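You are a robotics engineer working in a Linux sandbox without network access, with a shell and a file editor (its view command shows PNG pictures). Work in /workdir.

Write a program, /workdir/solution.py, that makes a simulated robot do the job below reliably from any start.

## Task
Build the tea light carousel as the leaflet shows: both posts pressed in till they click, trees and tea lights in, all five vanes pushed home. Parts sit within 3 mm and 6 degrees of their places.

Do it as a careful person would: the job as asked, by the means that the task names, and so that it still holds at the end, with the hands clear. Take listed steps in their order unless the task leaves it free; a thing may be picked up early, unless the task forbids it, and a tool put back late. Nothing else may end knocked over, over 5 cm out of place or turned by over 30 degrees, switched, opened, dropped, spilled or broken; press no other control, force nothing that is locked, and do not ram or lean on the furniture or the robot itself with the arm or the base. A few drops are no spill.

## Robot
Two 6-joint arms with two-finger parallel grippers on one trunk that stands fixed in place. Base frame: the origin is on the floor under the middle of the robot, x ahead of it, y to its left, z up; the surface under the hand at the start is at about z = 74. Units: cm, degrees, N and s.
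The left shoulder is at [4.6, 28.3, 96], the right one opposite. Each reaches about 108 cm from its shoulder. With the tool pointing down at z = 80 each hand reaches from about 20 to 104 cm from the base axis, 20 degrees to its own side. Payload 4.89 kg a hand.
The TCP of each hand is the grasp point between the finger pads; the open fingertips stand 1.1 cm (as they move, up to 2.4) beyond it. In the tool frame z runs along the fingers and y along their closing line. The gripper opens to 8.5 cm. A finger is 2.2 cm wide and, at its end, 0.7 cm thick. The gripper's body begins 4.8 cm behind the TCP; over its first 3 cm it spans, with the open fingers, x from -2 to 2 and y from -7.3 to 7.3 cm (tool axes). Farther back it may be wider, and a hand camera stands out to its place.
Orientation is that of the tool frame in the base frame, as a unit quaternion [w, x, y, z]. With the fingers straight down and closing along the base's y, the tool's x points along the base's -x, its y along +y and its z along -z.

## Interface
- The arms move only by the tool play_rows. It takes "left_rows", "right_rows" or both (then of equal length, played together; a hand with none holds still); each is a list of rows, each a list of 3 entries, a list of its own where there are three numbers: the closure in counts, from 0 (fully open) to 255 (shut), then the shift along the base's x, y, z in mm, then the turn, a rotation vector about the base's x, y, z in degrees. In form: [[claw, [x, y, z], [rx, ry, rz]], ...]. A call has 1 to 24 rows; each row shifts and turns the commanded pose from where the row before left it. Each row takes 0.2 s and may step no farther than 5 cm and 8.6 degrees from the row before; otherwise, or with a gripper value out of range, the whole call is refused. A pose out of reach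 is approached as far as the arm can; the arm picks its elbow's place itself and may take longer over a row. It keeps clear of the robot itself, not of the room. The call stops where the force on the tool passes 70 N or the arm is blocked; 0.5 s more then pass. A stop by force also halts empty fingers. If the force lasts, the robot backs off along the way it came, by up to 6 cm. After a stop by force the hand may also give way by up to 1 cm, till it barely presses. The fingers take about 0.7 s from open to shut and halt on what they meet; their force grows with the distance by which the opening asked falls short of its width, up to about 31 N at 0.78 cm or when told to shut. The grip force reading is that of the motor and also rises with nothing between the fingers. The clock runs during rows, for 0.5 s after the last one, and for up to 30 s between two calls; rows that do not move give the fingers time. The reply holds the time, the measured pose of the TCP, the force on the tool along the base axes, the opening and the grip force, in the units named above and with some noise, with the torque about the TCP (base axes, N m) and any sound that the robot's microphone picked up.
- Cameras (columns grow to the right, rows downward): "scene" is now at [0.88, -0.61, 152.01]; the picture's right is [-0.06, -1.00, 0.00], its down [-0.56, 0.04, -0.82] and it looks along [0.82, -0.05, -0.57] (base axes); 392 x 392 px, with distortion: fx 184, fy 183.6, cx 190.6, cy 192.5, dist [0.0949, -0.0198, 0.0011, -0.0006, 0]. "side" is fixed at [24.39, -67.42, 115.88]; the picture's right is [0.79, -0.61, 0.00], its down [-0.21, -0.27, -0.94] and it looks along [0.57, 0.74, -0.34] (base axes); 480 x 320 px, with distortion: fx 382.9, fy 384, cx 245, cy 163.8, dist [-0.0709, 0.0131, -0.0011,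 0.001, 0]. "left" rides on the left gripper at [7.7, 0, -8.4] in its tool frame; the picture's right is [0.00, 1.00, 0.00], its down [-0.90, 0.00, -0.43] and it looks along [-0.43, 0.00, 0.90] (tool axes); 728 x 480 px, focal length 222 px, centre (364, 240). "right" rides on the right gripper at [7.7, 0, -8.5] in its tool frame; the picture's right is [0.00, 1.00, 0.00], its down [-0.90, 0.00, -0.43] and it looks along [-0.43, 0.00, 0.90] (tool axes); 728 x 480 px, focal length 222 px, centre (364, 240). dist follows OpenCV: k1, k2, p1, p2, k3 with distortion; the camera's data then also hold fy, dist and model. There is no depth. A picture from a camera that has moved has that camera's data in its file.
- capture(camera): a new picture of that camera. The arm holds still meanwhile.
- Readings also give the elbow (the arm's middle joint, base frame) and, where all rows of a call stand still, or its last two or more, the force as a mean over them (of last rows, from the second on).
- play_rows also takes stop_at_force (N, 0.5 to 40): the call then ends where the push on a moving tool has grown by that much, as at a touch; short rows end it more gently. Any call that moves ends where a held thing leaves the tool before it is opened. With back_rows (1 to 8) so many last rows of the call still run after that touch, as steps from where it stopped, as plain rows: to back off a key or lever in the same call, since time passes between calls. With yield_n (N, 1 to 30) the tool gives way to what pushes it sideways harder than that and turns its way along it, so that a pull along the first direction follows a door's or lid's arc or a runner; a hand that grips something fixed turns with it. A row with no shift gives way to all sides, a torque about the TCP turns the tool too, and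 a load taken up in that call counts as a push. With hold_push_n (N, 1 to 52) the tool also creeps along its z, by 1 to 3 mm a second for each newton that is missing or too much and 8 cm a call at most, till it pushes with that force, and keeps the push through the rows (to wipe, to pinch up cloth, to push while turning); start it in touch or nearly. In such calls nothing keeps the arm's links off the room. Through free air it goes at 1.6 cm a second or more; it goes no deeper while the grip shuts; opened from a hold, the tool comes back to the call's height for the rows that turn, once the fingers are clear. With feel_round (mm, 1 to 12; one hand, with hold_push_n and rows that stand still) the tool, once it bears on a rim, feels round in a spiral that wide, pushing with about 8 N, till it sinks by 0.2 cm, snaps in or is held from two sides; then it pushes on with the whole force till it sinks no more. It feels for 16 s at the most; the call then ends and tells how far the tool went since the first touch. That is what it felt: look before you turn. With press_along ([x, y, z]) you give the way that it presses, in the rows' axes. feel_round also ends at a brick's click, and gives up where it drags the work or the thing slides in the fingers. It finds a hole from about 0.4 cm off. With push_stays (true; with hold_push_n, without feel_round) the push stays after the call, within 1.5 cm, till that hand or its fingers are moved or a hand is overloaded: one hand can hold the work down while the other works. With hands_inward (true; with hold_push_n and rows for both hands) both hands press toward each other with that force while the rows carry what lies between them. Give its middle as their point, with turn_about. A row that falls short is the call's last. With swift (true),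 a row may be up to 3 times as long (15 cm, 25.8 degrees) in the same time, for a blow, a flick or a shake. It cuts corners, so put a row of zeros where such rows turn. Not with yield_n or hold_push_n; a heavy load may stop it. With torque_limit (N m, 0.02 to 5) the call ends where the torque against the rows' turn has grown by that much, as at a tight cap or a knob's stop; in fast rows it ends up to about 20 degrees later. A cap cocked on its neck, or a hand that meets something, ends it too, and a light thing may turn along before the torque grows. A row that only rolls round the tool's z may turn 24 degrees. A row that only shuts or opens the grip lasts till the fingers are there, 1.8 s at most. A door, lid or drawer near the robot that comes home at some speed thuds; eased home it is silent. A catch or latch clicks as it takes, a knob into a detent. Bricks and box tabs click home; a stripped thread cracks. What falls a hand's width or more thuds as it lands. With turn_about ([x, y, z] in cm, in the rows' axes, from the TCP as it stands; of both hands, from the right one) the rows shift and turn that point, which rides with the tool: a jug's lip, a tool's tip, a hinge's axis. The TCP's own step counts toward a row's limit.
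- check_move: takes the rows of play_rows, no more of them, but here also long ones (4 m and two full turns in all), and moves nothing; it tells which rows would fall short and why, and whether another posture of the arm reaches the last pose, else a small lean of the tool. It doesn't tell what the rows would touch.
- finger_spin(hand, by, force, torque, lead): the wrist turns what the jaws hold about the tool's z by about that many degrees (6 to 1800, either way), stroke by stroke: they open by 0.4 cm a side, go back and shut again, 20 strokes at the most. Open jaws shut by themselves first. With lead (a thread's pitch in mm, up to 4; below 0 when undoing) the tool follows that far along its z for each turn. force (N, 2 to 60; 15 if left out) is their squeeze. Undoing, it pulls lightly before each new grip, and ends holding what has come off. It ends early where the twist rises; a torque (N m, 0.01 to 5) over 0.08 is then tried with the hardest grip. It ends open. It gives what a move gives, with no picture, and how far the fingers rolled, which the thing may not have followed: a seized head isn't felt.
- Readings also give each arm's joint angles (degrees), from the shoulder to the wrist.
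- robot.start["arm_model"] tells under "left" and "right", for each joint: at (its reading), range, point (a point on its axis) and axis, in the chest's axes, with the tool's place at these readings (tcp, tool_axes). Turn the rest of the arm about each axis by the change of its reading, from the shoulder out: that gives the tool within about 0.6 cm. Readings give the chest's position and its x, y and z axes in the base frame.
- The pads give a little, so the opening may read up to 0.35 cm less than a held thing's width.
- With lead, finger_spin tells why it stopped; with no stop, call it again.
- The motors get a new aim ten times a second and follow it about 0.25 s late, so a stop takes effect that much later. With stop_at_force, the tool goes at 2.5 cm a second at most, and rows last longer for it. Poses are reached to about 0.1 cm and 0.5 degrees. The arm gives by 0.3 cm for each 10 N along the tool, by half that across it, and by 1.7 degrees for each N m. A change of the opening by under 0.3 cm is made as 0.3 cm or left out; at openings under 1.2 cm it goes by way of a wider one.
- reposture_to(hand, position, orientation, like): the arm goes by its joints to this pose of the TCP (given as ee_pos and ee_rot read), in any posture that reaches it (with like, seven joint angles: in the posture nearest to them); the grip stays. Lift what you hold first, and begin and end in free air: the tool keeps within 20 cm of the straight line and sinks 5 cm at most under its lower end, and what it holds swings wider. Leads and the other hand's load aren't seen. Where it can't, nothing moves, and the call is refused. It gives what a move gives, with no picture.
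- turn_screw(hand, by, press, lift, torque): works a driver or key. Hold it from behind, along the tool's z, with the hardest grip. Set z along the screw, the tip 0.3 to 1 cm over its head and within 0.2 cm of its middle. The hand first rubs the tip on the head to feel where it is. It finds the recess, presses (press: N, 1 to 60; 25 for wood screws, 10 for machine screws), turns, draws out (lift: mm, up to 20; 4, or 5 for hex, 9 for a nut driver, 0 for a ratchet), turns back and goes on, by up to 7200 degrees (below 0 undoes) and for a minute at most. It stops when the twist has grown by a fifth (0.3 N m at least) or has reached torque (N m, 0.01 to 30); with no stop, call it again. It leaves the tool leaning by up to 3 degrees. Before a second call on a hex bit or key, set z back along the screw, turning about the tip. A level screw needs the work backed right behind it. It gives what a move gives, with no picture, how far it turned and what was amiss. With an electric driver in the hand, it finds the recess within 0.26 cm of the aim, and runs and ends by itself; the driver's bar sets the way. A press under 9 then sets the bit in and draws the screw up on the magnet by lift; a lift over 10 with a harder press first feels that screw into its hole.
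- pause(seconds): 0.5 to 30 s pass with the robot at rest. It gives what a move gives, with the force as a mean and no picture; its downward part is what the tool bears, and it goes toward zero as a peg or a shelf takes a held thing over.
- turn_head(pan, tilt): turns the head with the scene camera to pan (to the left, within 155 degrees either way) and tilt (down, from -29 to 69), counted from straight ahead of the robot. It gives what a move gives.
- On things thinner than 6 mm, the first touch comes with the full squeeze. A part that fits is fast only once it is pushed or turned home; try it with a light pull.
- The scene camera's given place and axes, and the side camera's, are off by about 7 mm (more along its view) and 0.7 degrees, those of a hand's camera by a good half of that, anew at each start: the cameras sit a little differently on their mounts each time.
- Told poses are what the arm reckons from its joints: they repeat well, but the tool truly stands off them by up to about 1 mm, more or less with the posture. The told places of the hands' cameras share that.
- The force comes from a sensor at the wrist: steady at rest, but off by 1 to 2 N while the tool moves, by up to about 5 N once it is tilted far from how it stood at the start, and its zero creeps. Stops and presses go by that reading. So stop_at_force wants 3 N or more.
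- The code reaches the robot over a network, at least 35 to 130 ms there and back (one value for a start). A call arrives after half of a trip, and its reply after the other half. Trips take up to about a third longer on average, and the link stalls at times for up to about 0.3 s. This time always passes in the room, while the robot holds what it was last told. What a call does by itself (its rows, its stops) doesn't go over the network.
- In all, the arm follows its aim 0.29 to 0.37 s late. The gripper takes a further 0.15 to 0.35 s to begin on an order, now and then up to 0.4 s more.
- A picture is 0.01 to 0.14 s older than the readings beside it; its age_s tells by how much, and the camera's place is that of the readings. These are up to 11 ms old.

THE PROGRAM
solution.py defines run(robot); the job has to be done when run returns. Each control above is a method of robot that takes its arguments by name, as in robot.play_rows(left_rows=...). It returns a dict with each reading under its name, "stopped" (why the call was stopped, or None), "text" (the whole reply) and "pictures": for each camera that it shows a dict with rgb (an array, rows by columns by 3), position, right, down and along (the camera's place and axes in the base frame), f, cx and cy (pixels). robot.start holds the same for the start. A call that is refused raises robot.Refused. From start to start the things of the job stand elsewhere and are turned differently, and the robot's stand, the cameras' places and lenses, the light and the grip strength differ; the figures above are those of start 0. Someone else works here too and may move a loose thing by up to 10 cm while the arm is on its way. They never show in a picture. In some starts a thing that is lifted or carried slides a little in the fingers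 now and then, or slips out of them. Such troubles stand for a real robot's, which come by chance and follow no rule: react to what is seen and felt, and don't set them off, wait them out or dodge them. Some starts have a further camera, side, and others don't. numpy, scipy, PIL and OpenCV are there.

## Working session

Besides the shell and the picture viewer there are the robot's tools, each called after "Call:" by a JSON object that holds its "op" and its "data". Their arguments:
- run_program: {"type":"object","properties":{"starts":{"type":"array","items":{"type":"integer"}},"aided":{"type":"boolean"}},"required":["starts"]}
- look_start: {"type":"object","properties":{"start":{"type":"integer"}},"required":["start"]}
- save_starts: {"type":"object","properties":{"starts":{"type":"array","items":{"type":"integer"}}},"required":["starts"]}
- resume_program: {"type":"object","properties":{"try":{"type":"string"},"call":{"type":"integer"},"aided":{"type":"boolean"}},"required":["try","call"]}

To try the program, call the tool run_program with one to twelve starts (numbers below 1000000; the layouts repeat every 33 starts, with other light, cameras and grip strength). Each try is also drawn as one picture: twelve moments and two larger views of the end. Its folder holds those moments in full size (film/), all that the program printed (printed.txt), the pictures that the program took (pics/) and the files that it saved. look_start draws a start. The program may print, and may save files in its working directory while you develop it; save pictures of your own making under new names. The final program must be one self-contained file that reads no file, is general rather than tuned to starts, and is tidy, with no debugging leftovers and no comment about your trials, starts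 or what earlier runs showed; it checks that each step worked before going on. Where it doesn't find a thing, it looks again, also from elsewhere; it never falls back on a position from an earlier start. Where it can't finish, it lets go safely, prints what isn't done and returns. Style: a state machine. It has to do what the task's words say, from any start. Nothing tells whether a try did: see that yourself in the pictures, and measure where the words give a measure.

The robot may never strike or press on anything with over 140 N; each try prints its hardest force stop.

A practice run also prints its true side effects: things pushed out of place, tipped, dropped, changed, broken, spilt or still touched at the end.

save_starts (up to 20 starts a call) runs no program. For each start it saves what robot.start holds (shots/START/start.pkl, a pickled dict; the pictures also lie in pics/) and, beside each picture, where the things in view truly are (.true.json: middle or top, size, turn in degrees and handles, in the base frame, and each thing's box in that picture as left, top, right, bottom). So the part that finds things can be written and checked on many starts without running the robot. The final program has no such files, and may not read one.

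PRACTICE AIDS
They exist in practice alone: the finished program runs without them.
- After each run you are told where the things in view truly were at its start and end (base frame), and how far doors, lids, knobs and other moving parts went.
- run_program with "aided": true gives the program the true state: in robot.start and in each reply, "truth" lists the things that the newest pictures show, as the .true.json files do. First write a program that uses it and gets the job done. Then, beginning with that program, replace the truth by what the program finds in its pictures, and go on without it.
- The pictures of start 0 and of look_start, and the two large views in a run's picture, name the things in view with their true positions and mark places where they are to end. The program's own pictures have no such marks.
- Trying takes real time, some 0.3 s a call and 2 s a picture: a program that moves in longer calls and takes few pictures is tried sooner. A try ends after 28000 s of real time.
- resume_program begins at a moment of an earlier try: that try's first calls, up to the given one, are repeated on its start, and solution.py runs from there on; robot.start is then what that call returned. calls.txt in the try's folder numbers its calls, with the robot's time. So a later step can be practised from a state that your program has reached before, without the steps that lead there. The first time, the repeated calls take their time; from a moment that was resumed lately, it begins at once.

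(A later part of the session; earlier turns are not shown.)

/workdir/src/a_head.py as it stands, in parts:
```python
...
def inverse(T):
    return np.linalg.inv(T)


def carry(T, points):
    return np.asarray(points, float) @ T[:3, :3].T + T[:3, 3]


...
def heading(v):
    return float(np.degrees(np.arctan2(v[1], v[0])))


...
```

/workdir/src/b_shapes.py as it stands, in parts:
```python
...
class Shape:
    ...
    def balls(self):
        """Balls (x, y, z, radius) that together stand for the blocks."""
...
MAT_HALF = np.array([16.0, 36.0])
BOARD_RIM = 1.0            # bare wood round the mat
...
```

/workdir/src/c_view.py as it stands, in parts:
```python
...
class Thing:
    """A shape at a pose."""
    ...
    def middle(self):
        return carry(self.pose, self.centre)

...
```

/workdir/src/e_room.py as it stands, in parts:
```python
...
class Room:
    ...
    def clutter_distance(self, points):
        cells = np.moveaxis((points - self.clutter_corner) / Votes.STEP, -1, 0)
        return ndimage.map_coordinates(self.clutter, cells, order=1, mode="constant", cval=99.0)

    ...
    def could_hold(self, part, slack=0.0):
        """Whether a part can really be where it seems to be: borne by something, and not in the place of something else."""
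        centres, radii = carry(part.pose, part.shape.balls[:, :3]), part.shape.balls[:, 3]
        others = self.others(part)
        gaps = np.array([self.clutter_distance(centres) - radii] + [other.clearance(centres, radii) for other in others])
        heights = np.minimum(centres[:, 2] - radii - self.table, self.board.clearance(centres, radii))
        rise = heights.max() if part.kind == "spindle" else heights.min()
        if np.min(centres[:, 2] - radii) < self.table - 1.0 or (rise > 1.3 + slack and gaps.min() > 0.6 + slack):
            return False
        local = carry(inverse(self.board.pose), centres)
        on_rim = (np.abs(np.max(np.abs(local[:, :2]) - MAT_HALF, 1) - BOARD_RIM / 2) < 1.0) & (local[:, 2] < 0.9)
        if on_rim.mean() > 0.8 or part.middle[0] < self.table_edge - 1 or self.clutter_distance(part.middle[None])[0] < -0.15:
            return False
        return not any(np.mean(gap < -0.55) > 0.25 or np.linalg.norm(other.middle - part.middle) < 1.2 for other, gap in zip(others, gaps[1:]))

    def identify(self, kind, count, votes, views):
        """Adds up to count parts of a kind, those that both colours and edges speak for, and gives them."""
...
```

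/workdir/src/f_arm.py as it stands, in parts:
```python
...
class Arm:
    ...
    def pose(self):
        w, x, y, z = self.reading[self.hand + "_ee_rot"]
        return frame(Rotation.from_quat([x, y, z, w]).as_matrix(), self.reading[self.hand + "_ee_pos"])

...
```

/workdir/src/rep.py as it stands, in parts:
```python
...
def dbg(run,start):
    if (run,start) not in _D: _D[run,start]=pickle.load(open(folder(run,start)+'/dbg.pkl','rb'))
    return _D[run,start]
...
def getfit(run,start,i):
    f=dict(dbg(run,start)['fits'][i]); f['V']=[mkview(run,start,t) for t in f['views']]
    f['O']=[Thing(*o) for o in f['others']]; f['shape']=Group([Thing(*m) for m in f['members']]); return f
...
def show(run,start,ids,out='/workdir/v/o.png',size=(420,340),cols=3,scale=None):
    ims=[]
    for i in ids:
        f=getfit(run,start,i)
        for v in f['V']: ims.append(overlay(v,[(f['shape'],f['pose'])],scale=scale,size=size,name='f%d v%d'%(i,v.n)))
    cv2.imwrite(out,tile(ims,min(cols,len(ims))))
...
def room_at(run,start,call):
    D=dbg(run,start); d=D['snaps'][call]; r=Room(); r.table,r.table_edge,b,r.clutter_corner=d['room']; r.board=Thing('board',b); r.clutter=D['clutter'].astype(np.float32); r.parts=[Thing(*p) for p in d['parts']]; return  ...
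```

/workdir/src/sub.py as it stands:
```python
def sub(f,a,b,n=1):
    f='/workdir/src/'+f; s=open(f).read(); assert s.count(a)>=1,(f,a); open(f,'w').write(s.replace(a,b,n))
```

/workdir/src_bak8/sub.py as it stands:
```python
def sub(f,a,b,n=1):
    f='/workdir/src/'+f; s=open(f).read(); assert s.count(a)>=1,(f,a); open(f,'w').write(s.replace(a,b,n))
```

```bash
cd /workdir/src; sed -n 360,710p h_job.py; cat z_debug.py
```

```text
            self.seat = seat
            seat.pushes += 1
            if seat.pushes % 4 and cheapest(self.pushes_on(seat)):
                return State.PUSH_HOME
            self.plan = cheapest(Plan(arm, seat.part, seat) for arm in self.arms)
        else:
            self.plan = self.plan_for([seat] if seat.kind == "vane" else [other for other in seats if other.kind == seat.kind])
        if not self.plan and seat.kind == "vane" and abs(wrap(SLOT_BEARING - seat.bearing)) > 20:
            self.plan = self.plan_to_turn(seat)
        if not self.plan:
            self.part = next((part for part in self.loose(seat.kind) if not self.can_grip(part)), None)
            if not self.part:
                raise Setback(f"there is no way to fit a {seat.kind}")
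            self.use(min(self.arms, key=lambda arm: np.linalg.norm(arm.kinematics.shoulder - self.part.middle)))
            return State.FIND
        self.use(self.plan.arm)
        self.part, self.seat, self.misses = self.plan.part, self.plan.seat, 0
        return State.AIM if self.seat.bearer else State.FIND

    def plan_for(self, seats):
        """Pairs the loose parts with some like seats and gives a plan for the hardest pair that has one."""
        parts = self.loose(seats[0].kind)
        if not parts:
            raise Setback(f"no {seats[0].kind} was found")
        plans = [[cheapest(Plan(arm, part, seat) for arm in self.arms) for seat in seats] for part in parts]
        costs = np.array([[plan.cost if plan else 1e3 for plan in row] for row in plans])
        for i, j in sorted(zip(*linear_sum_assignment(costs)), key=lambda pair: -costs[pair]):
            plan = plans[i][j] or self.plan_a_detour(parts[i], seats)
            if plan:
                return plan
        return None

    def plan_a_detour(self, part, seats):
        """A plan that puts a part down where it can be gripped in a way that suits one of the seats."""
        if all(np.isinf(delivery_strain(arm, part, HOLDS[part.kind].poses, seat)).all() for arm in self.arms for seat in seats):
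            return None
        pose = part.pose
        for place in resting_places(self.room, part):
            first = cheapest(Plan(arm, part, place) for arm in self.arms)
            if first:
                part.pose = place.goal
                second = cheapest(Plan(arm, part, seat) for arm in self.arms for seat in seats)
                part.pose = pose
                if second:
                    return first
        return None

    def plan_to_turn(self, wanted):
        """A plan to grip the fitted vane that can bring the wanted slot farthest toward the arm."""
        sense = np.sign(wrap(SLOT_BEARING - wanted.bearing))
        fitted = sorted((seat for seat in wanted.bearer.borne if seat.part), key=lambda seat: sense * wrap(seat.bearing - HANDY_BEARING))
        return next(filter(None, (cheapest([Plan(self.arms[1], seat.part, seat)]) for seat in fitted)), None)

    # ----------------------------------------------------------------------- fitting one part

    def aim(self):
        seat = self.seat
        spots = [seat.drawn(seat.depth)[:3, 3]]
        if seat.kind == "bridge":
            spots = carry(seat.drawn(seat.depth), [(-POST_SPAN, 0, 0), (POST_SPAN, 0, 0)])
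        views = self.arm.look(np.array(spots), 17.0, skip=seat.bearer.body(), slant=55.0 if seat.kind in ("hub", "vane") else 38.0)
        if not self.locate_bearer(seat, views):
            raise Setback(f"the {seat.bearer.kind} is not where it was")
        self.views, self.aimed = [], seat.bearer.part.pose
        return State.PICK if seat.part else State.FIND

    def find(self):
        part = self.part
        expected = Thing(part.kind, part.pose)
        for farther in (0.0, 4.0):
            self.views = self.look_at(part, farther)
            support = self.room.settle(part, self.views)
            if support > 0.58 and self.room.could_hold(part):
                return State.PICK if self.plan else State.SHOVE
            if support < 0.35:
                break
        self.forget(part)
        self.room.phantoms.append(expected)
        raise Setback(f"the {part.kind} is not where it was")

    def shove(self):
        part, rest = self.part, self.part.pose
        self.setbacks += 1
        if self.can_grip(part):
            return State.CHOOSE
        for spot, way in shoves(self.room, part):
            pushes = [Push(arm, part, spot, way) for arm in self.arms]
            part.pose = shifted(rest, way)
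            helps = cheapest(pushes) and self.can_grip(part)
            part.pose = rest
            if helps:
                start, arm = self.get_ready(pushes).tool, self.arm
                arm.feel(shifted(start, way), 0.3, 10.0)
                back = shifted(arm.pose, -0.7 * unit(way))
                part.pose = shifted(rest, (back - start)[:3, 3])
                arm.arrive(line(arm.aim, back, 0.4) + line(back, shifted(back, APPROACH * UP), 1.0))
                self.room.settle(part, self.look_at(part, 3.0))
                return State.CHOOSE
        raise Setback(f"the {part.kind} cannot be gripped where it lies")

    def pick(self):
        arm, part, seat, hold = self.arm, self.part, self.seat, HOLDS[self.part.kind]
        plan = cheapest([Plan(arm, part, seat)])
        if not plan:
            self.setbacks += 1
            return State.CHOOSE
        part.pose = plan.pose
        arm.set_fingers(hold.width + SLACK)
        if not arm.travel(backed(part.pose @ plan.grasp, APPROACH)):
            raise Setback(f"there is no clear way to the {part.kind}")
        view, others = arm.picture(), self.room.others(part)
        pose, support = fit(part.shape, part.pose, [view], leeway(0.1, 1.0), FINE, others)
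        if support < 0.35:
            if not seat.part:
                self.forget(part)
            raise Setback(f"the {part.kind} is no longer there")
        part.pose = fit(part.shape, part.pose, self.views + [view], leeway(0.1, 1.0), FINE, others)[0]
        grasp = part.pose @ plan.grasp
        if not arm.feel(grasp, 0.4, 6.0) and apart(arm.pose, grasp)[0] > 0.3:
            arm.slide(backed(grasp, APPROACH))
            raise Setback(f"the fingers met something on their way to the {part.kind}")
        arm.grip(hold.closed)
        if not hold.least < arm.width < hold.width + 0.35:
            self.let_go()
            raise Setback(f"the fingers did not close on the {part.kind} as they should")
        arm.held = part
        arm.in_hand = arm.as_gripped = shifted(inverse(plan.grasp), carry(inverse(arm.pose), grasp[:3, 3]) * [1, 0, 1])
        if seat.part:
            self.spin = np.eye(4)
            return State.TURN_HUB
        near_seat = seat.bearer and np.linalg.norm(part.middle - carry(seat.goal, part.centre)) < 2.5
        way = (seat.depth + HOVER) * seat.way_out if near_seat else 2.5 * UP
        arm.slide(shifted(arm.aim, way), 0.5)
        self.weigh_up_grip(arm.picture())
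        return State.TRANSPORT

    def transport(self):
        arm, seat = self.arm, self.seat
        spins = HOLDS[seat.kind].spins
        spins = spins[::len(spins) // seat.symmetry]
        grasps = spins @ inverse(arm.in_hand)
        rolls = arm.kinematics.solve(seat.goal @ grasps)[0][:, 5] - arm.kinematics.solve(arm.aim)[0][5]
        costs = delivery_strain(arm, self.part, grasps, seat, give=0.25) + np.abs(rolls) / 200
        for index in np.argsort(costs)[:min(4, np.isfinite(costs).sum())]:
            self.spin = spins[index]
            if arm.travel(self.tool_at(seat.depth + HOVER + 1.5)):
                return State.ALIGN
        raise Setback(f"there is no clear way for the {seat.kind}")

    def align(self):
        arm, seat = self.arm, self.seat
        arm.slide(self.tool_at(seat.depth + HOVER), 0.5)
        view = arm.picture()
        self.weigh_up_grip(view)
        if seat.bearer and seat.kind != "hub":
            shift = 0.1 if self.misses else 0.03
            seat.bearer.move(self.aimed)
            parts = [seat.bearer.part] if seat.kind == "vane" else seat.bearer.body()
            if self.refit(seat.bearer, parts, [view], leeway((shift, shift, 0.008), 0.15, 0.5), sigmas=WIDE[2:]) < 0.3:
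                raise Setback(f"the {seat.bearer.kind} is not where it was")
        return State.INSERT

    def insert(self):
        arm, seat = self.arm, self.seat
        if seat.kind == "vane":
            nudges = TAB_NUDGES @ [UP, np.cross(UP, seat.way_out)]
        else:
            closing = self.tool_at(0)[:3, 1]
            nudges = (PEG_NUDGES + arm.bias) @ [np.cross(closing, seat.way_out), closing]
        if seat.kind == "tree" and seat.bearer:    # the hole moves outward as the turntable tips under the push
            nudges += 0.07 * yawed(seat.bearing)[:3, 0]
        hover, lead_in, beyond = (shifted(self.tool_at(gap), nudges[self.misses]) for gap in (seat.depth + HOVER, seat.depth + LEAD_IN, -1.2))
        arm.clicked = False
        if arm.arrive(line(arm.aim, hover, 0.5) + line(hover, lead_in, 0.4), touch=4.0):
            if seat.kind == "vane" and seat.bearer:
                self.feel_for_slot(beyond)
            elif seat.kind in DELICATE:
                arm.probe(beyond, 0.1, arm.force)
            else:
                arm.feel(beyond, 0.15, 4.0)
        short, before = self.shortfall(), np.inf
        allowed = SHORTFALLS.get(seat.kind, 0.3) + kept_off(seat.kind, inverse(arm.in_hand)) / 2
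        while allowed < short < before - 0.1 and seat.kind not in ("tree", *DELICATE):    # it may only have grazed the rim
            arm.feel(beyond, 0.15, 9.0 if short < seat.depth - 0.25 else 4.0)
            short, before = self.shortfall(), short
        if not seat.bearer:
            return State.RELEASE
        if short < allowed:
            if self.misses and seat.kind != "vane":
                arm.bias += 0.7 * PEG_NUDGES[self.misses]
            return {"post": State.PRESS, "vane": State.TURN_HUB}.get(seat.kind, State.RELEASE)
        if short > seat.depth + 0.35 and seat.kind != "vane":    # the part is farther from the camera than it seemed to be
            sight = (self.part.pose - arm.pose @ arm.eye.mount)[:3, 3]
            arm.as_gripped = inverse(arm.pose) @ shifted(self.part.pose, sight * (seat.depth - short) / (sight @ seat.way_out))
        arm.slide(shifted(arm.aim, (max(seat.depth - short, 0) + HOVER) * seat.way_out), 0.4)
        self.misses += 1
        if self.misses == len(nudges):
            raise Setback(f"the {seat.kind} does not go in")
        return State.ALIGN

    def press(self):
        arm = self.arm
        for pose in line(arm.aim, shifted(arm.aim, -1.8 * self.seat.way_out), 0.2):
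            if not arm.clicked:
                arm.play([pose], still=2)
        return State.RELEASE

    def turn_hub(self):
        arm, seat, hub = self.arm, self.seat, self.seat.bearer
        seat.part, seat.home, self.part.pose = self.part, True, seat.goal
        centre = (self.base.part.pose @ hub.bearer.place @ hub.place)[:3, 3]
        hub.move(yawed(heading(hub.part.pose[:3, 0]), centre))
        turns = np.arange(-99, 100, 3)
        hubs = np.array([hub.part.pose @ yawed(angle) for angle in turns])
        tools = hubs @ seat.place @ inverse(arm.in_hand)
        steps = np.array([backed(tools, by) for by in (0, APPROACH)])
        blocked = turns[np.isinf(strain(arm, steps, HOLDS["vane"].width + SLACK, hub.load())) & (turns != 0)]
        limits = blocked[blocked < 0].max(initial=-102) + 3, blocked[blocked > 0].min(initial=102) - 3
        wishes = [wrap(SLOT_BEARING - slot.bearing) for slot in hub.borne if not slot.home]
        wishes = wishes or [wrap(bearing - seat.bearing) for bearing in LAST_BEARINGS]
        angle = np.clip(min(wishes, key=lambda wish: abs(wish - np.clip(wish, *limits))), *limits)
        poses = line(arm.aim, self.tool_at(0), 0.2, 1.5)
        for pose in line(hub.part.pose, hub.part.pose @ yawed(angle), 1.0, 3.0):
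            hub.move(pose)
            poses.append(self.tool_at(0))
        arm.play(poses, still=2)
        arm.probe(self.tool_at(-0.9), 0.12, arm.force)
        arm.play(line(arm.aim, shifted(arm.pose, 0.33 * seat.way_out), 0.1))
        return State.RELEASE

    def release(self):
        self.let_go()
        if not self.seat.bearer:
            self.setbacks += 1
            return State.CHOOSE
        return State.CHECK

    def check(self):
        seat = self.seat
        seat.part, self.part.pose = self.part, seat.rest
        seat.home = seat.kind == "post" and self.arm.clicked
        if not seat.home and not self.verify(seat):
            raise Setback(f"the {seat.kind} is not in its place")
        if seat.kind == "post" and not self.arm.clicked and not seat.pushes:
            return State.PRESS_ON_TOP
        fitted = len(self.base.load())
        self.setbacks = 0 if fitted > self.record else self.setbacks + 1
        self.record = max(self.record, fitted)
        return State.CHOOSE

    def press_on_top(self):
        start, arm = self.get_ready(self.pushes_on(self.seat)).tool, self.arm
        arm.clicked = False
        for force in (20.0, 30.0, 40.0):
            if not arm.clicked:
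                arm.feel(shifted(start, -6.0 * UP), 0.25, force)
        arm.slide(start)
        if not arm.clicked:
            print("the post took a full push without a click")
        self.seat.pushes += 1
        return State.CHECK

    def push_home(self):
        seat, balls = self.seat, gripper_balls(0)
        start = self.get_ready(self.pushes_on(seat)).tool
        arm, goal = self.arm, shifted(start, -4.6 * seat.way_out)
        poses = line(arm.aim, goal, 0.1)
        gaps = np.array([seat.part.clearance(carry(pose, balls[:, :3]), balls[:, 3]).min() for pose in poses])
        arm.slide(poses[np.argmax(gaps < 0.4)], 0.4)
        rest = arm.force
        arm.probe(goal, 0.08, rest)
        rise = seat.goal[:3, :3] @ (0, 0.6, 0.4)    # a sagging vane jams in its slot till its tip is raised
        arm.play(line(arm.aim, shifted(arm.aim, rise + 0.04 * seat.way_out), 0.12), still=2)
        arm.probe(shifted(goal, rise), 0.08, rest)
        arm.play(line(arm.aim, shifted(arm.aim, 0.7 * seat.way_out), 0.08))
        arm.arrive(line(arm.aim, start, 0.5) + line(start, shifted(start, APPROACH * UP), 1.0))
        return State.GAUGE

    def gauge(self):
        self.gauge_vanes()
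        return State.FINISH if all(seat.home for seat in self.seats) else State.CHOOSE

    # ----------------------------------------------------------------------- the end, and setbacks

    def inspect(self):
        views = self.arm.look(carry(self.base.part.pose, circle(4.0, 2.5, 4)), 24.0, skip=[self.base.part], slant=55.0)
        if not self.locate(self.base, views):
            return State.SURVEY
        for seat in self.seats:
            if seat.part and seat.kind == "turntable":
                self.locate(seat, views)
            elif seat.part and seat.kind in ("tree", "light") and not self.sits_home(seat, views)[0]:
                self.verify(seat)
        if self.hub.part:
            self.gauge_vanes()
        if not all(seat.part for seat in self.seats):
            return State.SURVEY
        return State.FINISH if all(seat.home for seat in self.seats) else State.CHOOSE

    def recover(self):
        arm = self.arm
        if not self.calibrated:
            return State.FIND_BOARD if self.setbacks < MAX_SETBACKS else State.FINISH
        if arm.held and self.seat.part is arm.held:
            return State.RELEASE
        if arm.held:
            grasps = HOLDS[self.part.kind].spins @ inverse(arm.in_hand)
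            places = [place for place in resting_places(self.room, self.part) if np.isfinite(delivery_strain(arm, self.part, grasps, place)).any()]
            if not places:
                return State.FINISH
            self.seat, self.misses = places[(self.setbacks - 1) % len(places)], 0
            return State.TRANSPORT
        if self.setbacks >= MAX_SETBACKS:
            return State.FINISH
        return State.INSPECT if self.seats[2].part and self.setbacks == 1 else State.SURVEY

    def after_drop(self):
        part, seat = self.part, self.seat
        part.pose = self.arm.pose @ self.arm.in_hand
        self.let_go()
        if seat.bearer and seat.misfit(part.pose)[0] < seat.depth + HOVER + 0.5:
            return State.CHECK
        self.forget(part)
        return State.RECOVER

    def finish(self):
        undone = [seat.kind for seat in self.seats[1:] if not seat.home]
        print("not fitted: " + ", ".join(undone) if undone else "the carousel is built")
        arm = self.arm
        if arm.held:
            middle = carry(arm.aim @ arm.in_hand, arm.held.centre)
            for spot in roomy_spots(self.room, arm.held):
                if arm.travel(shifted(arm.aim, spot + 12 * UP - middle)):
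                    break
            arm.feel(shifted(arm.aim, -25 * UP), 0.3, 4.0)
            self.let_go()
        arm.park()
        return State.DONE


def run(robot):
    Job(robot).run()


# ---- development wrapper
import pickle, time, os, traceback
np.set_printoptions(suppress=True, linewidth=200, precision=2)
RESUME = None
STOP = 5
LOG = open('log.txt', 'w'); DBG = dict(n=0, truth=[], views=[], fits=[], t0=time.time(), sim=0)
def note(*a): print(*a, file=LOG, flush=True)
class Spy:
    def __init__(s, r): s.r = r; s.Refused = r.Refused; s.start = r.start
    def play_rows(s, **k):
        o = s.r.play_rows(**k); DBG['n'] += 1; DBG['sim'] = o['time']; h = 'left' if 'left_rows' in k else 'right'
        ex = [l for l in o['text'].split('\n') if not l.startswith(('time', 'left', 'right', 'chest', 'head'))]
        if o['stopped'] or ex or DBG.get('v'): note('    #%d' % DBG['n'], h[0], len(k[h + '_rows']), o[h + '_ee_pos'], o.get(h + '_mean force', o[h + '_force']), 'w', o[h + '_width'], (o['stopped'] or '')[:60], ' | '.join(ex)[:100] if not o['stopped'] else '')
        return o
    def capture(s, **k):
        o = s.r.capture(**k); DBG['n'] += 1; DBG['truth'] = o.get('truth') or []; return o
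_pic = Arm.picture
def _picture(s):
    v = _pic(s); v.n = DBG['n']; v.hand = s.hand; cv2.imwrite('v%03d.png' % v.n, v.rgb[:, :, ::-1].astype(np.uint8)); return v
Arm.picture = _picture
_play = Arm.play
def _p(s, poses, still=0, touch=None):
    poses = list(poses); q0 = s.kinematics.solve(s.aim)[0]; r = _play(s, poses, still, touch)
    if poses and r and not touch and DBG['state'] not in ('PRESS',):
        d, a = apart(poses[-1], s.pose)
        if d > 0.3 or a > 1.5:
            q, m = s.kinematics.solve(np.array(poses)); note('    #%d OFF %.2f %.1f' % (DBG['n'], d, a), len(poses), 'from', q0.round(), 'want', poses[-1][:3, 3], q[-1].round(), 'm%.1f' % m.min(), 'got', s.pose[:3, 3], s.kinematics.solve(s.pose)[0].round(), s.reading[s.hand + '_joint angles'], [l for l in s.reading['text'].split('\n') if 'allow' in l or 'short' in l])
    return r
Arm.play = _p
def true_of(kind, p):
    c = [t for t in DBG['truth'] if kind in t['name'].split()[-1]]
    if not c: return ''
    t = min(c, key=lambda t: np.linalg.norm(p - t['centre'])); return 'true %s t%s y%s' % (np.array(t['centre']), t.get('tilt'), t.get('yaw'))
def plain(sh): return [(m.kind, m.pose.copy()) for m in sh.members] if isinstance(sh, Group) else [(next(k for k in SHAPES if SHAPES[k] is sh), np.eye(4))]
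_fit = fit; _settle = settle; _best = best_fit; depth = [0]
def rec(tag, sh, guess, views, others, res, prior=None):
    if depth[0] or not views: return
    m = plain(sh); th = Thing(m[0][0], res[0] @ m[0][1]); g = Thing(m[0][0], guess @ m[0][1])
    DBG['fits'].append(dict(tag=tag, state=DBG['state'], members=m, guess=guess, prior=prior, pose=res[0], support=res[1], others=[(o.kind, o.pose.copy()) for o in others], views=[(v.n, v.hand, v.tool, v.eye.mount.copy(), v.width, v.f, v.centre, v.eye.cast) for v in views], truth=DBG['truth']))
    note('   f%d %s %s%s v%s s%.2f %s t%.1f y%.0f d%s r%.1f' % (len(DBG['fits']) - 1, tag, th.kind, '+%d' % (len(m) - 1) if len(m) > 1 else '', [v.n for v in views], res[1], th.middle, th.tilt, heading(th.pose[:3, 0]), th.middle - g.middle, apart(th.pose, g.pose)[1]), true_of(th.kind, th.middle))
def nested(f, *a):
    depth[0] += 1
    try: return f(*a)
    finally: depth[0] -= 1
def fit(sh, guess, views, prior, sigmas=FINE, others=(), start=None):
    r = nested(_fit, sh, guess, views, prior, sigmas, others, start)
    if start is None: rec('fit', sh, guess, views, others, r, prior)
    return r
_weigh = Job.weigh_up_grip
def _w(s, v):
    a = s.arm.in_hand; _weigh(s, v); d = apart(a @ frame(None, s.part.centre), s.arm.in_hand @ frame(None, s.part.centre))
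    if d[0] > 0.2 or d[1] > 3: note('   SLIP %.2f %.1f' % d, s.part.middle, 't%.1f' % s.part.tilt, true_of(s.part.kind, s.part.middle))
Job.weigh_up_grip = _w
def best_fit(sh, guesses, views, prior, sigmas, others):
    r = nested(_best, sh, guesses, views, prior, sigmas, others); rec('best', sh, min(guesses, key=lambda g: apart(g, r[0])[1]), views, others, r, prior); return r
def settle(kind, rough, views, others):
    r = nested(_settle, kind, rough, views, others)
    if DBG['state'] != 'IDENTIFY' or r[1] > 0.4: rec('settle', SHAPES[kind], rough, views, others, r)
    return r
def snapshot(j):
    P = j.room.parts; r = j.room
    return dict(room=(r.table, r.table_edge, r.board.pose, r.clutter_corner), parts=[(p.kind, p.pose.copy()) for p in P], seats=[(P.index(s.part) if s.part in P else None, s.home) for s in j.seats], arms=[(a.eye.mount, a.eye.cast, a.claw, a.aim) for a in j.arms], arm=j.arms.index(j.arm))
def restore(j, folder, call):
    D = pickle.load(open('/workdir/runs/%s/dbg.pkl' % folder, 'rb')); d = D['snaps'][call]; r = j.room
    r.table, r.table_edge, b, r.clutter_corner = d['room']; r.board = Thing('board', b); r.clutter = D['clutter'].astype(np.float32); r.parts = [Thing(k, frame(Rotation.from_matrix(T[:3, :3]).as_matrix(), T[:3, 3])) for k, T in d['parts']]
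    for s, (i, h) in zip(j.seats, d['seats']): s.part = None if i is None else r.parts[i]; s.home = h
    for a, x in zip(j.arms, d['arms']): a.eye.mount, a.eye.cast, a.claw, a.aim = x
    j.record = len(j.base.load())
    j.arm = j.arms[d['arm']]; j.calibrated = True; DBG['n'] = call
def run(robot):
    spy = Spy(robot); state = State.FIND_BOARD; snaps = {}
    resumed = robot.start.get('time', 9) > 1
    if resumed:
        spy.start = dict(pickle.load(open('/workdir/runs/%s/dbg.pkl' % RESUME[0], 'rb'))['start'], **robot.start); spy.start.update({k: v for k, v in robot.pause(seconds=0.5).items()})
    j = Job(spy)
    if resumed: restore(j, *RESUME); DBG['n'] += 1; state = State.CHOOSE
    try:
        while state is not State.DONE:
            DBG['state'] = state.name; DBG['v'] = state.name in ('INSERT', 'PRESS', 'TURN_HUB', 'PRESS_ON_TOP', 'PUSH_HOME')
            if state is State.CHOOSE: snaps[DBG['n']] = snapshot(j)
            note('#%d %s sim%.0f real%.0f' % (DBG['n'], state.name, DBG['sim'], time.time() - DBG['t0']))
            n = j.setbacks; last = state; state = j.step(state)
            if j.setbacks > n: note('  !!! SETBACK in', last.name, j.setbacks)
            if last is State.CHOOSE and j.plan: note('   plan', j.arm.hand, j.part.kind, j.part.middle, '->', j.seat.goal[:3, 3], 'cost %.1f pitch %.0f' % (j.plan.cost, angle_between(j.plan.grasp[:3, 2], -UP)))
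            if last is State.ALIGN and state is State.INSERT: note('   target', j.tool_at(j.seat.depth)[:3, 3], 'way', j.seat.way_out)
            if last is State.INSERT and state is State.ALIGN: note('  !!! MISS', j.part.kind); print('miss', j.part.kind, end='; ')
            if j.setbacks > STOP or time.time() - DBG['t0'] > 6000: print('too long'); break
    except Exception:
        print(traceback.format_exc()[-700:]); note(traceback.format_exc())
    print('calls %d sim %.0f real %.0f' % (DBG['n'], DBG['sim'], time.time() - DBG['t0']))
    pickle.dump(dict(snaps=snaps, fits=DBG['fits'], clutter=j.room.clutter.astype(np.float16), start={k: v for k, v in spy.start.items() if k != 'pictures'}), open('dbg.pkl', 'wb'))
```

```bash
cd /workdir/src; cat lg.sh mk.sh; ls /workdir/runs | tail -8; cat /workdir/runs/051_start27/printed.txt | cut -c1-200 | tail -20; grep -n "bridge" /workdir/runs/051_start27/log.txt | cut -c1-220 | head -40
```

```text
# lg.sh RUN START FROM TO [pattern to drop]
awk -v a=$3 -v b=$4 '/^#/{n=substr($1,2)+0} n>=a&&n<=b' /workdir/runs/$(printf %03d $1)_start$2/log.txt | grep -v -E "${5:-^$}" | sed -e 's/ true / T/' -e 's/  */ /g' -e 's/\[ /[/g' -e 's/ sim[0-9]* real[0-9]*//' -e 's/stopped in row \([0-9]*\).*/STOP\1/' | awk '/^#/{printf "%s ", $0; next}{print}' | cut -c1-${6:-170}
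cd /workdir/src; cat {a_head,b_shapes,c_view,d_find,e_room,f_arm,g_plan,h_job}.py > ../solution.py
if [ "$1" != final ]; then cat z_debug.py >> ../solution.py; [ -n "$1" ] && sed -i "s/^RESUME = None/RESUME = ('$1', $2)/" ../solution.py; fi
python3 -m py_compile ../solution.py && wc -l ../solution.py
049_start19
050_start19
051_start19
051_start25
051_start26
051_start27
051_start28
051_start29
FIND: the bridge is not where it was
IDENTIFY: not found: bridge
FIND: the bridge is not where it was
FIND: the bridge is not where it was
CHOOSE: no bridge was found
FIND: the bridge is not where it was
too long
calls 448 sim 959 real 1976
15:   f9 settle bridge v[28, 30, 26, 17] s0.73 [63.74 22.25 75.37] t0.2 y87 d[ 0.18 -0.02 -2.11] r26.1 true [63.7 22.3 75.4] t0 y87.0
16:   f10 settle bridge v[28, 30, 26, 17] s0.47 [63.44 20.42 77.93] t13.6 y87 d[0.02 0.85 0.59] r17.4 true [63.7 22.3 75.4] t0 y87.0
17:   f11 settle bridge v[28, 26, 30, 22] s0.58 [63.69 23.24 76.7 ] t8.3 y88 d[-0.13 -1.85 -0.37] r23.0 true [63.7 22.3 75.4] t0 y87.0
18:   f12 settle bridge v[28, 30, 26, 17] s0.72 [63.74 22.25 75.36] t2.1 y87 d[ 0.31  1.48 -3.57] r24.0 true [63.7 22.3 75.4] t0 y87.0
19:   f13 settle bridge v[28, 26, 30, 22] s0.60 [63.8  22.3  76.76] t16.3 y87 d[ 0.24 -0.37 -2.71] r9.9 true [63.7 22.3 75.4] t0 y87.0
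20:   f14 settle bridge v[28, 30, 26, 17] s0.43 [63.52 19.72 78.69] t47.2 y87 d[ 0.1   1.34 -0.24] r29.0 true [63.7 22.3 75.4] t0 y87.0
21:   f15 settle bridge v[28, 26, 22, 30] s0.48 [63.85 24.23 75.71] t3.7 y87 d[-0.04 -1.58  1.93] r4.3 true [63.7 22.3 75.4] t0 y87.0
22:   f16 settle bridge v[28, 26, 30, 22] s0.52 [63.76 23.25 76.68] t44.7 y88 d[ 0.28 -1.5  -2.66] r25.4 true [63.7 22.3 75.4] t0 y87.0
225:   plan left bridge [63.8  22.3  76.76] -> [83.96  4.88 87.9 ] cost 0.4 pitch 20
229:   f107 settle bridge v[274, 276] s0.87 [63.75 22.23 75.39] t0.1 y87 d[-0.06 -0.06 -1.37] r16.3 true [63.7 22.3 75.4] t0 y87.0
230:   f108 settle bridge v[278, 281] s0.87 [63.77 22.26 75.4 ] t0.3 y87 d[0.02 0.02 0.01] r0.3 true [63.7 22.3 75.4] t0 y87.0
251:   f124 settle bridge v[295, 293, 291, 297] s0.89 [63.76 22.24 75.34] t2.9 y87 d[-0.06  0.37 -0.82] r20.3 true [63.7 22.3 75.4] t0 y87.0
252:   f125 settle bridge v[293, 295, 291, 297] s0.51 [64.1  22.53 76.71] t25.2 y90 d[-0.17 -0.13 -1.56] r8.8 true [63.7 22.3 75.4] t0 y87.0
253:   f126 settle bridge v[293, 295, 291, 297] s0.89 [63.76 22.25 75.35] t2.9 y87 d[-0.04 -1.61 -0.51] r14.7 true [63.7 22.3 75.4] t0 y87.0
254:   f127 settle bridge v[295, 293, 297, 291] s0.43 [63.68 21.24 75.29] t21.3 y89 d[ 0.19  1.42 -0.49] r21.7 true [63.7 22.3 75.4] t0 y87.0
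255:   f128 settle bridge v[295, 293, 291, 297] s0.89 [63.75 22.22 75.25] t2.7 y87 d[0.35 0.82 1.07] r3.8 true [63.7 22.3 75.4] t0 y87.0
256:   f129 settle bridge v[293, 295, 291, 297] s0.89 [63.76 22.26 75.41] t2.9 y87 d[-0.51 -2.8  -2.07] r29.1 true [63.7 22.3 75.4] t0 y87.0
257:   f130 settle bridge v[295, 293, 297, 291] s0.44 [63.51 19.99 74.04] t10.9 y88 d[0.42 0.58 0.26] r11.4 true [63.7 22.3 75.4] t0 y87.0
258:   f131 settle bridge v[293, 295, 291, 297] s0.46 [63.69 23.78 74.01] t6.3 y88 d[ 0.29 -0.42  0.23] r6.7 true [63.7 22.3 75.4] t0 y87.0
259:   f132 settle bridge v[293, 295, 291, 297] s0.48 [64.08 22.73 77.14] t18.9 y91 d[-0.59 -1.53 -3.13] r14.9 true [63.7 22.3 75.4] t0 y87.0
273:   f142 settle bridge v[331, 329, 327, 320] s0.71 [63.67 22.27 75.5 ] t3.7 y87 d[0.27 0.02 0.15] r8.6 true [63.7 22.3 75.4] t0 y87.0
274:   f143 settle bridge v[331, 329, 327, 320] s0.71 [63.67 22.27 75.51] t3.7 y87 d[ 0.27  0.32 -1.81] r15.0 true [63.7 22.3 75.4] t0 y87.0
275:   f144 settle bridge v[331, 329, 320, 327] s0.71 [63.66 22.27 75.52] t4.1 y87 d[ 1.05  1.24 -3.52] r19.3 true [63.7 22.3 75.4] t0 y87.0
276:   f145 settle bridge v[331, 329, 327, 325] s0.87 [63.8  22.28 75.39] t1.8 y87 d[ 0.4  -1.57 -2.76] r7.4 true [63.7 22.3 75.4] t0 y87.0
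277:   f146 settle bridge v[331, 329, 320, 322] s0.45 [63.31 20.34 76.67] t26.6 y88 d[-0.25  0.14  1.27] r9.0 true [63.7 22.3 75.4] t0 y87.0
278:   f147 settle bridge v[331, 329, 320, 322] s0.51 [63.11 20.7  78.01] t20.7 y86 d[0.11 1.54 1.09] r28.8 true [63.7 22.3 75.4] t0 y87.0
279:   f148 settle bridge v[331, 329, 327, 325] s0.65 [63.58 22.52 76.29] t4.8 y87 d[ 0.97 -0.56 -3.58] r29.7 true [63.7 22.3 75.4] t0 y87.0
280:   f149 settle bridge v[331, 320, 329, 322] s0.44 [63.19 15.22 75.55] t18.9 y89 d[ 0.59 -1.14 -1.77] r13.8 true [63.7 22.3 75.4] t0 y87.0
281:   f150 settle bridge v[331, 329, 327, 325] s0.87 [63.8  22.27 75.38] t1.7 y87 d[-0.4  -0.73  1.59] r3.1 true [63.7 22.3 75.4] t0 y87.0
282:   f151 settle bridge v[331, 329, 327, 325] s0.50 [63.9  24.27 75.42] t7.0 y87 d[-0.39 -1.15  1.64] r7.3 true [63.7 22.3 75.4] t0 y87.0
283:   f152 settle bridge v[331, 327, 329, 325] s0.52 [63.6  24.07 76.61] t23.0 y86 d[ 0.59 -2.21 -1.27] r8.4 true [63.7 22.3 75.4] t0 y87.0
284:   f153 settle bridge v[331, 320, 329, 333] s0.45 [63.28 15.08 75.27] t15.4 y86 d[ 0.59  0.82 -1.68] r16.4 true [63.7 22.3 75.4] t0 y87.0
288:   plan left bridge [63.6  24.07 76.61] -> [83.84  4.98 87.97] cost 0.6 pitch 30
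292:   f157 settle bridge v[341, 343] s0.51 [63.79 23.91 75.57] t6.6 y87 d[ 0.18 -0.17 -1.04] r16.7 true [63.7 22.3 75.4] t0 y87.0
293:   f158 settle bridge v[345, 347] s0.87 [63.76 22.22 75.42] t0.5 y87 d[-0.03 -1.68 -0.15] r7.2 true [63.7 22.3 75.4] t0 y87.0
307:   f168 settle bridge v[356, 358, 354, 371] s0.71 [63.76 22.25 75.36] t0.9 y87 d[ 0.2  -0.02 -2.51] r26.7 true [63.7 22.3 75.4] t0 y87.0
308:   f169 settle bridge v[356, 358, 354, 371] s0.44 [63.53 20.26 76.76] t12.3 y88 d[ 0.1   0.69 -0.17] r14.7 true [63.7 22.3 75.4] t0 y87.0
309:   f170 settle bridge v[356, 354, 358, 350] s0.51 [63.86 24.05 76.33] t38.3 y87 d[ 0.04 -1.03 -0.74] r18.3 true [63.7 22.3 75.4] t0 y87.0
310:   f171 settle bridge v[356, 358, 354, 371] s0.56 [63.65 21.18 77.21] t8.1 y87 d[ 0.23  1.61 -1.73] r34.0 true [63.7 22.3 75.4] t0 y87.0
311:   f172 settle bridge v[356, 354, 358, 350] s0.51 [63.69 23.36 76.92] t6.5 y88 d[-0.11 -0.89 -2.02] r5.8 true [63.7 22.3 75.4] t0 y87.0
```

```bash
cd /workdir/src; cat rep.py; cat t_ins.py
```

```text
exec(open('/workdir/src/dev.py').read())
def folder(run,start): return '/workdir/runs/%03d_start%d'%(run,start)
_D={}
def dbg(run,start):
    if (run,start) not in _D: _D[run,start]=pickle.load(open(folder(run,start)+'/dbg.pkl','rb'))
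    return _D[run,start]
def mkview(run,start,t):
    n,hand,tool,mount,width,f,centre,cast=t
    fs=glob.glob(folder(run,start)+'/v%03d.png'%n)
    v=View.__new__(View); v.eye=Eye(); v.eye.mount=mount; v.eye.cast=cast; v.tool,v.width,v.f,v.centre=tool,width,f,centre
    v.rgb=cv2.imread(fs[0])[:,:,::-1].astype(np.float32); v.n=n; return v
def getfit(run,start,i):
    f=dict(dbg(run,start)['fits'][i]); f['V']=[mkview(run,start,t) for t in f['views']]
    f['O']=[Thing(*o) for o in f['others']]; f['shape']=Group([Thing(*m) for m in f['members']]); return f
def tile(ims,cols):
    while len(ims)%cols: ims.append(ims[0]*0)
    return np.vstack([np.hstack(ims[i:i+cols]) for i in range(0,len(ims),cols)])
def show(run,start,ids,out='/workdir/v/o.png',size=(420,340),cols=3,scale=None):
    ims=[]
    for i in ids:
        f=getfit(run,start,i)
        for v in f['V']: ims.append(overlay(v,[(f['shape'],f['pose'])],scale=scale,size=size,name='f%d v%d'%(i,v.n)))
    cv2.imwrite(out,tile(ims,min(cols,len(ims))))
if __name__=='__main__' and len(sys.argv)>3 and sys.argv[0].endswith('rep.py'): show(int(sys.argv[1]),int(sys.argv[2]),list(map(int,sys.argv[3:])))
def survey_at(run,start,lo,hi):
    D=dbg(run,start); T={t[0]:t for f in D['fits'] for t in f['views'] if lo<=t[0]<=hi}
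    return [mkview(run,start,T[n]) for n in sorted(T)]
def room_at(run,start,call):
    D=dbg(run,start); d=D['snaps'][call]; r=Room(); r.table,r.table_edge,b,r.clutter_corner=d['room']; r.board=Thing('board',b); r.clutter=D['clutter'].astype(np.float32); r.parts=[Thing(*p) for p in d['parts']]; return r
import re,sys,numpy as np
def nums(s): return np.array([float(x) for x in re.findall(r'-?\d+\.?\d*',s)])
kind=sys.argv[3]; L=open('/workdir/runs/%03d_start%s/log.txt'%(int(sys.argv[1]),sys.argv[2])).read().split('\n')
cur=None;st=None;rows=[]
for l in L:
    m=re.match(r'\s+plan (\w+) (\w+) ',l)
    if m:
        cur=m[2]
        if cur==kind: print('PLAN',m[1])
    if cur!=kind: continue
    m=re.match(r'#(\d+) (\w+)',l)
    if m:
        if st=='INSERT' and rows:
            P=np.array([r[0] for r in rows]); d=(P-tg)@way; i=d.argmin(); off=P[i]-tg
            side=np.cross([0,0,1],way) if abs(way[2])<0.5 else np.array([0,1,0])
            print('  #%s %s | %s | depth %.2f off z%.2f s%.2f %s F%s -> %s'%(n,est,bear,-d[i],(off-way*d[i])[2],off@side,(off-way*d[i]).round(2) if abs(way[2])>0.5 else '',(rows[i][1]-rows[0][1]).round(1),m[2]))
        st=m[2]; n=m[1]; rows=[]
    m=re.search(r'f\d+ (fit|best) (\S+) v\S+ s(\S+) \[(.*?)\] t(\S+) y(\S+) d.*true \[(.*?)\] t(\S+)',l)
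    if m and st=='ALIGN':
        s='s%s e%s t%s/%s'%(m[3],(nums(m[4])-nums(m[7])).round(2),m[5],m[8])
        if m[1]=='fit': est=s; bear=''
        else: bear=s
    m=re.match(r'\s+target \[(.*?)\] way \[(.*?)\]',l)
    if m: tg,way=nums(m[1]),nums(m[2])
    m=re.match(r'\s+#\d+ [lr] \d+ \[(.*?)\] \[(.*?)\]',l)
    if m and st=='INSERT': rows.append((nums(m[1]),nums(m[2])))
```

```bash
cd /workdir/src; cat > t_b27.py <<'E'
from rep import *
D=dbg(51,27); print(sorted(D['snaps'])[-4:])
r=room_at(51,27,sorted(D['snaps'])[-1]); print(r.board.pose[:3,3], heading(r.board.pose[:3,0]), r.table_edge)
f=getfit(51,27,107); part=Thing('bridge',f['pose']); r.parts=[p for p in r.parts if p.kind!='bridge']
centres, radii = carry(part.pose, part.shape.balls[:, :3]), part.shape.balls[:, 3]
local = carry(inverse(r.board.pose), centres); print(local.min(0), local.max(0))
on_rim = (np.abs(np.max(np.abs(local[:, :2]) - MAT_HALF, 1) - BOARD_RIM / 2) < 1.0) & (local[:, 2] < 0.9)
print(on_rim.mean(), r.could_hold(part), r.clutter_distance(part.middle[None]))
show(51,27,[107,108],cols=2,size=(500,400))
E
python3 t_b27.py
```

```text
[335, 373, 411, 436]
[80.20000076  5.         74.85349015] 0.0 60.10000076293945
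[-17.63366423   9.00552547   0.52322158] [-15.27219356  25.46219928   0.54685253]
0.8333333333333334 False [7.85402]
```

View /workdir/v/o.png

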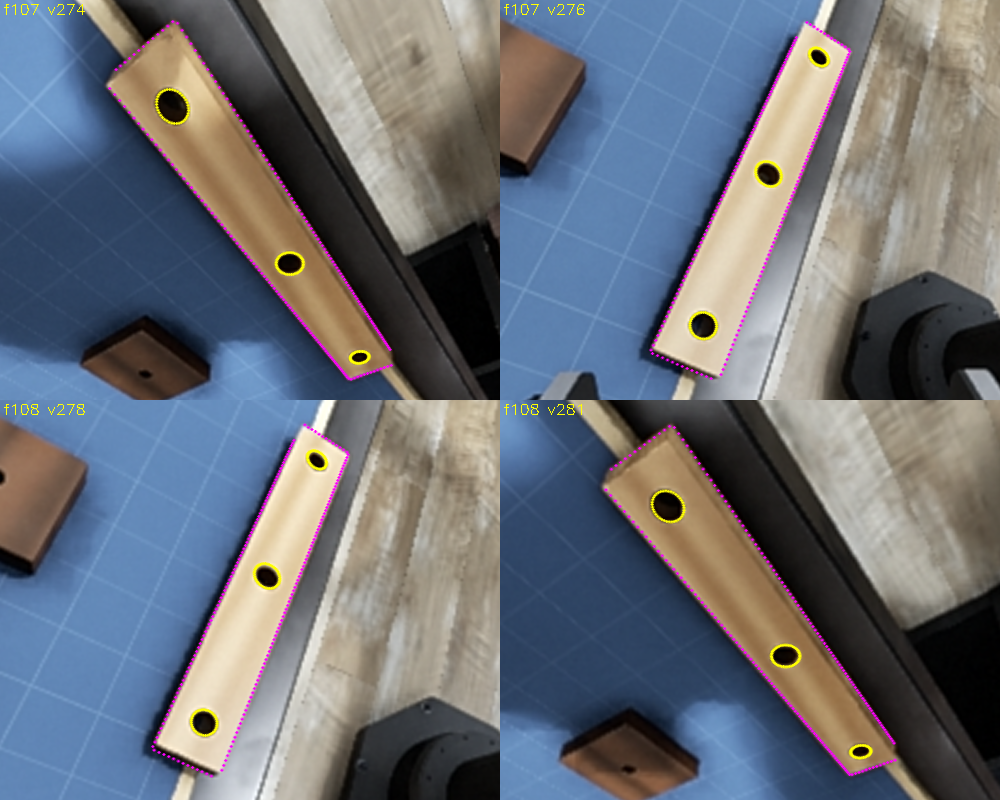

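```bash
cd /workdir/src; python3 - <<'E'
from sub import sub
sub('e_room.py','''        local = carry(inverse(self.board.pose), centres)
        on_rim = (np.abs(np.max(np.abs(local[:, :2]) - MAT_HALF, 1) - BOARD_RIM / 2) < 1.0) & (local[:, 2] < 0.9)
        if on_rim.mean() > 0.8 or part.middle[0] < self.table_edge - 1 or self.clutter_distance(part.middle[None])[0] < -0.15:
            return False
''','''        local = carry(inverse(self.board.pose), centres)
        on_rim = (np.abs(np.max(np.abs(local[:, :2]) - MAT_HALF, 1) - BOARD_RIM / 2) < 1.0) & (local[:, 2] < 0.9)
        if part.kind == "spindle" and on_rim.mean() > 0.8:    # the rim looks just like it
            return False
        if part.middle[0] < self.table_edge - 1 or self.clutter_distance(part.middle[None])[0] < -0.15:
            return False
''')
E
python3 t_ins.py 51 28 light | cut -c1-200 | head -32
```

```text
PLAN right
  #167 s0.76 e[-0.03  0.04  0.22] t0.4/3 |  | depth -0.17 off z0.00 s-0.01 [ 0.05 -0.01  0.  ] F[ 0.6 -0.2  1.4] -> ALIGN
  #173 s0.42 e[0.12 0.02 0.3 ] t0.0/6 |  | depth -0.23 off z0.00 s-0.01 [ 0.15 -0.01  0.  ] F[ 0.6 -0.5  1.7] -> ALIGN
  #178 s0.84 e[-0.01  0.03  0.13] t0.1/0 |  | depth -0.33 off z0.00 s0.06 [-0.07  0.06  0.  ] F[0. 0. 0.] -> ALIGN
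  #183 s0.83 e[0.03 0.05 0.15] t0.1/1 |  | depth -0.01 off z0.00 s-0.09 [ 0.27 -0.09  0.  ] F[0.2 0.3 1.6] -> ALIGN
  #190 s0.83 e[0.06 0.07 0.14] t0.1/1 |  | depth -0.29 off z0.00 s0.03 [0.13 0.03 0.  ] F[ 0.1 -0.2  1.8] -> ALIGN
  #195 s0.82 e[0.06 0.08 0.11] t0.2/1 |  | depth -0.22 off z0.00 s-0.15 [ 0.13 -0.15  0.  ] F[0.9 0.2 1.5] -> ALIGN
  #200 s0.82 e[0.05 0.   0.18] t0.2/1 |  | depth -0.29 off z0.00 s0.08 [-0.18  0.08  0.  ] F[0. 0. 0.] -> ALIGN
  #205 s0.82 e[0.03 0.01 0.14] t0.2/1 |  | depth -0.29 off z0.00 s0.11 [0.   0.11 0.  ] F[-0.5 -0.7  3.2] -> ALIGN
  #210 s0.82 e[0.01 0.03 0.21] t0.2/1 |  | depth -0.29 off z0.00 s-0.10 [-0.05 -0.1   0.  ] F[ 0.1 -0.2  2.2] -> ALIGN
  #215 s0.81 e[0.04 0.06 0.22] t0.2/1 |  | depth -0.31 off z0.00 s0.10 [0.2 0.1 0. ] F[0. 0. 0.] -> ALIGN
  #220 s0.81 e[0.06 0.08 0.15] t0.3/1 |  | depth 0.03 off z0.00 s-0.16 [ 0.19 -0.16  0.  ] F[0.1 0.4 1.4] -> ALIGN
  #227 s0.81 e[0.07 0.03 0.12] t0.2/1 |  | depth -0.30 off z0.00 s0.16 [-0.12  0.16  0.  ] F[-0.  -0.5  2. ] -> ALIGN
  #232 s0.81 e[0.05 0.04 0.12] t0.3/1 |  | depth -0.30 off z0.00 s-0.02 [-0.18 -0.02  0.  ] F[ 0.2 -0.2  2.1] -> ALIGN
  #237 s0.79 e[0.07 0.02 0.16] t0.3/2 |  | depth -0.02 off z0.00 s-0.04 [ 0.35 -0.04  0.  ] F[-0.1 -0.   1.4] -> ALIGN
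  #245 s0.82 e[0.03 0.01 0.18] t0.2/1 |  | depth -0.32 off z0.00 s0.10 [-0.33  0.1   0.  ] F[0. 0. 0.] -> ALIGN
  #249 s0.82 e[0.01 0.09 0.16] t0.4/1 |  | depth -0.26 off z0.00 s0.00 [0.36 0.   0.  ] F[-0.5 -0.6  1.6] -> ALIGN
  #254 s0.82 e[0.04 0.05 0.14] t0.3/1 |  | depth -0.01 off z0.00 s-0.12 [ 0.32 -0.12  0.  ] F[ 0.1 -0.4  2.9] -> ALIGN
  #262 s0.82 e[0.08 0.04 0.12] t0.3/1 |  | depth -0.30 off z0.00 s0.17 [-0.29  0.17  0.  ] F[0. 0. 0.] -> ALIGN
  #267 s0.82 e[0.06 0.06 0.15] t0.3/1 |  | depth -0.30 off z0.00 s-0.02 [-0.3  -0.02  0.  ] F[0. 0. 0.] -> ALIGN
  #272 s0.81 e[0.1  0.02 0.21] t0.2/1 |  | depth -0.29 off z0.00 s-0.07 [ 0.54 -0.07  0.  ] F[ 0.1 -0.1  2. ] -> ALIGN
  #277 s0.84 e[0.04 0.03 0.11] t0.4/0 |  | depth -0.28 off z0.00 s0.03 [0.48 0.03 0.  ] F[ 0.2 -0.2  1.5] -> ALIGN
  #282 s0.83 e[0.06 0.   0.14] t0.1/0 |  | depth -0.28 off z0.00 s-0.23 [ 0.45 -0.23  0.  ] F[ 0.1 -0.   2. ] -> ALIGN
  #287 s0.79 e[0.   0.04 0.17] t0.2/2 |  | depth -0.27 off z0.00 s0.28 [0.09 0.28 0.  ] F[ 0.7 -0.1  1.5] -> RECOVER
  #293 s0.87 e[0.09 0.13 0.15] t0.2/0 |  | depth -0.11 off z0.00 s0.00 [0. 0. 0.] F[-0.3  0.1  0.2] -> RELEASE
PLAN left
  #317 s0.71 e[-0.12  0.    0.22] t0.5/1 | s0.86 e[-0.11 -0.01 -0.16] t0.0/0 | depth 0.23 off z0.00 s0.00 [0.04 0.   0.  ] F[-0.  -0.2  2. ] -> RELEASE
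PLAN left
  #350 s0.62 e[-0.08 -0.03  0.15] t0.2/2 |  | depth 0.10 off z0.00 s-0.02 [ 0.02 -0.02  0.  ] F[ 0.2 -0.3  1.7] -> ALIGN
  #358 s0.77 e[-0.08  0.    0.29] t0.2/2 |  | depth 0.09 off z0.00 s0.05 [0.13 0.05 0.  ] F[-0.   0.2  0.7] -> ALIGN
  #367 s0.78 e[-0.08  0.03  0.21] t0.2/2 |  | depth -0.21 off z0.00 s0.04 [-0.05  0.04  0.  ] F[ 1.2 -0.1  1.5] -> ALIGN
  #373 s0.47 e[ 0.05 -0.01  0.3 ] t0.5/6 |  | depth -0.12 off z0.00 s0.06 [0.22 0.06 0.  ] F[-2.2  0.5  1.7] -> ALIGN
```

```bash
cd /workdir/src; for r in 047 048 051; do for d in /workdir/runs/${r}_start*; do s=${d##*start}; echo -n "$r $s: "; grep -E "plan (left|right) light|MISS light" $d/log.txt | awk '/plan/{printf " | %s ->%s p%s ", $2, $(NF-6), $NF; next}{printf "x"}'; echo; done; done
```

```text
047 12:  | right ->-0. p30  | right ->[90.84 p30  | right ->[77.06 p30 
047 13:  | right ->[77.03 p30  | right ->[90.76 p30 
047 14:  | right ->[77.06 p30  | right ->[77.05 p30  | right ->[90.8 p30 
047 15:  | right ->[82.15 p30  | right ->[95.73 p30 xxxxxxxxxxxxxxxxxxxxxx | right ->[95.79 p30 
047 7:  | left ->[90.8 p30  | right ->[77. p30 
047 8:  | left ->0.06 p30  | right ->[76.94 p30 
048 16:  | right ->[90.89 p30  | right ->[77.08 p30 
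048 17:  | right ->[90.86 p30  | right ->[76.96 p30 
048 18:  | right ->[76.96 p15  | left ->[90.78 p30 
048 19:  | left ->[90.69 p30 x | right ->[76.89 p30 
048 20:  | right ->[90.88 p30  | right ->[76.91 p30 x
048 21:  | left ->[90.81 p30 xx | right ->[76.99 p30 xxxxxxxxxxxxxxx
051 19:  | left ->5.03 p30  | right ->[76.94 p30 
051 25:  | right ->[90.83 p30  | right ->[77.07 p30 
051 26:  | right ->[77.06 p15  | right ->[90.76 p30 
051 27:  | left ->[77.05 p30  | left ->[90.84 p30 
051 28:  | right ->[76.96 p15 xxxxxxxxxxxxxxxxxxxxxx | left ->[90.75 p30  | left ->[76.88 p30 xxxx
051 29:  | left ->[77.04 p30  | right ->[90.85 p30 
```

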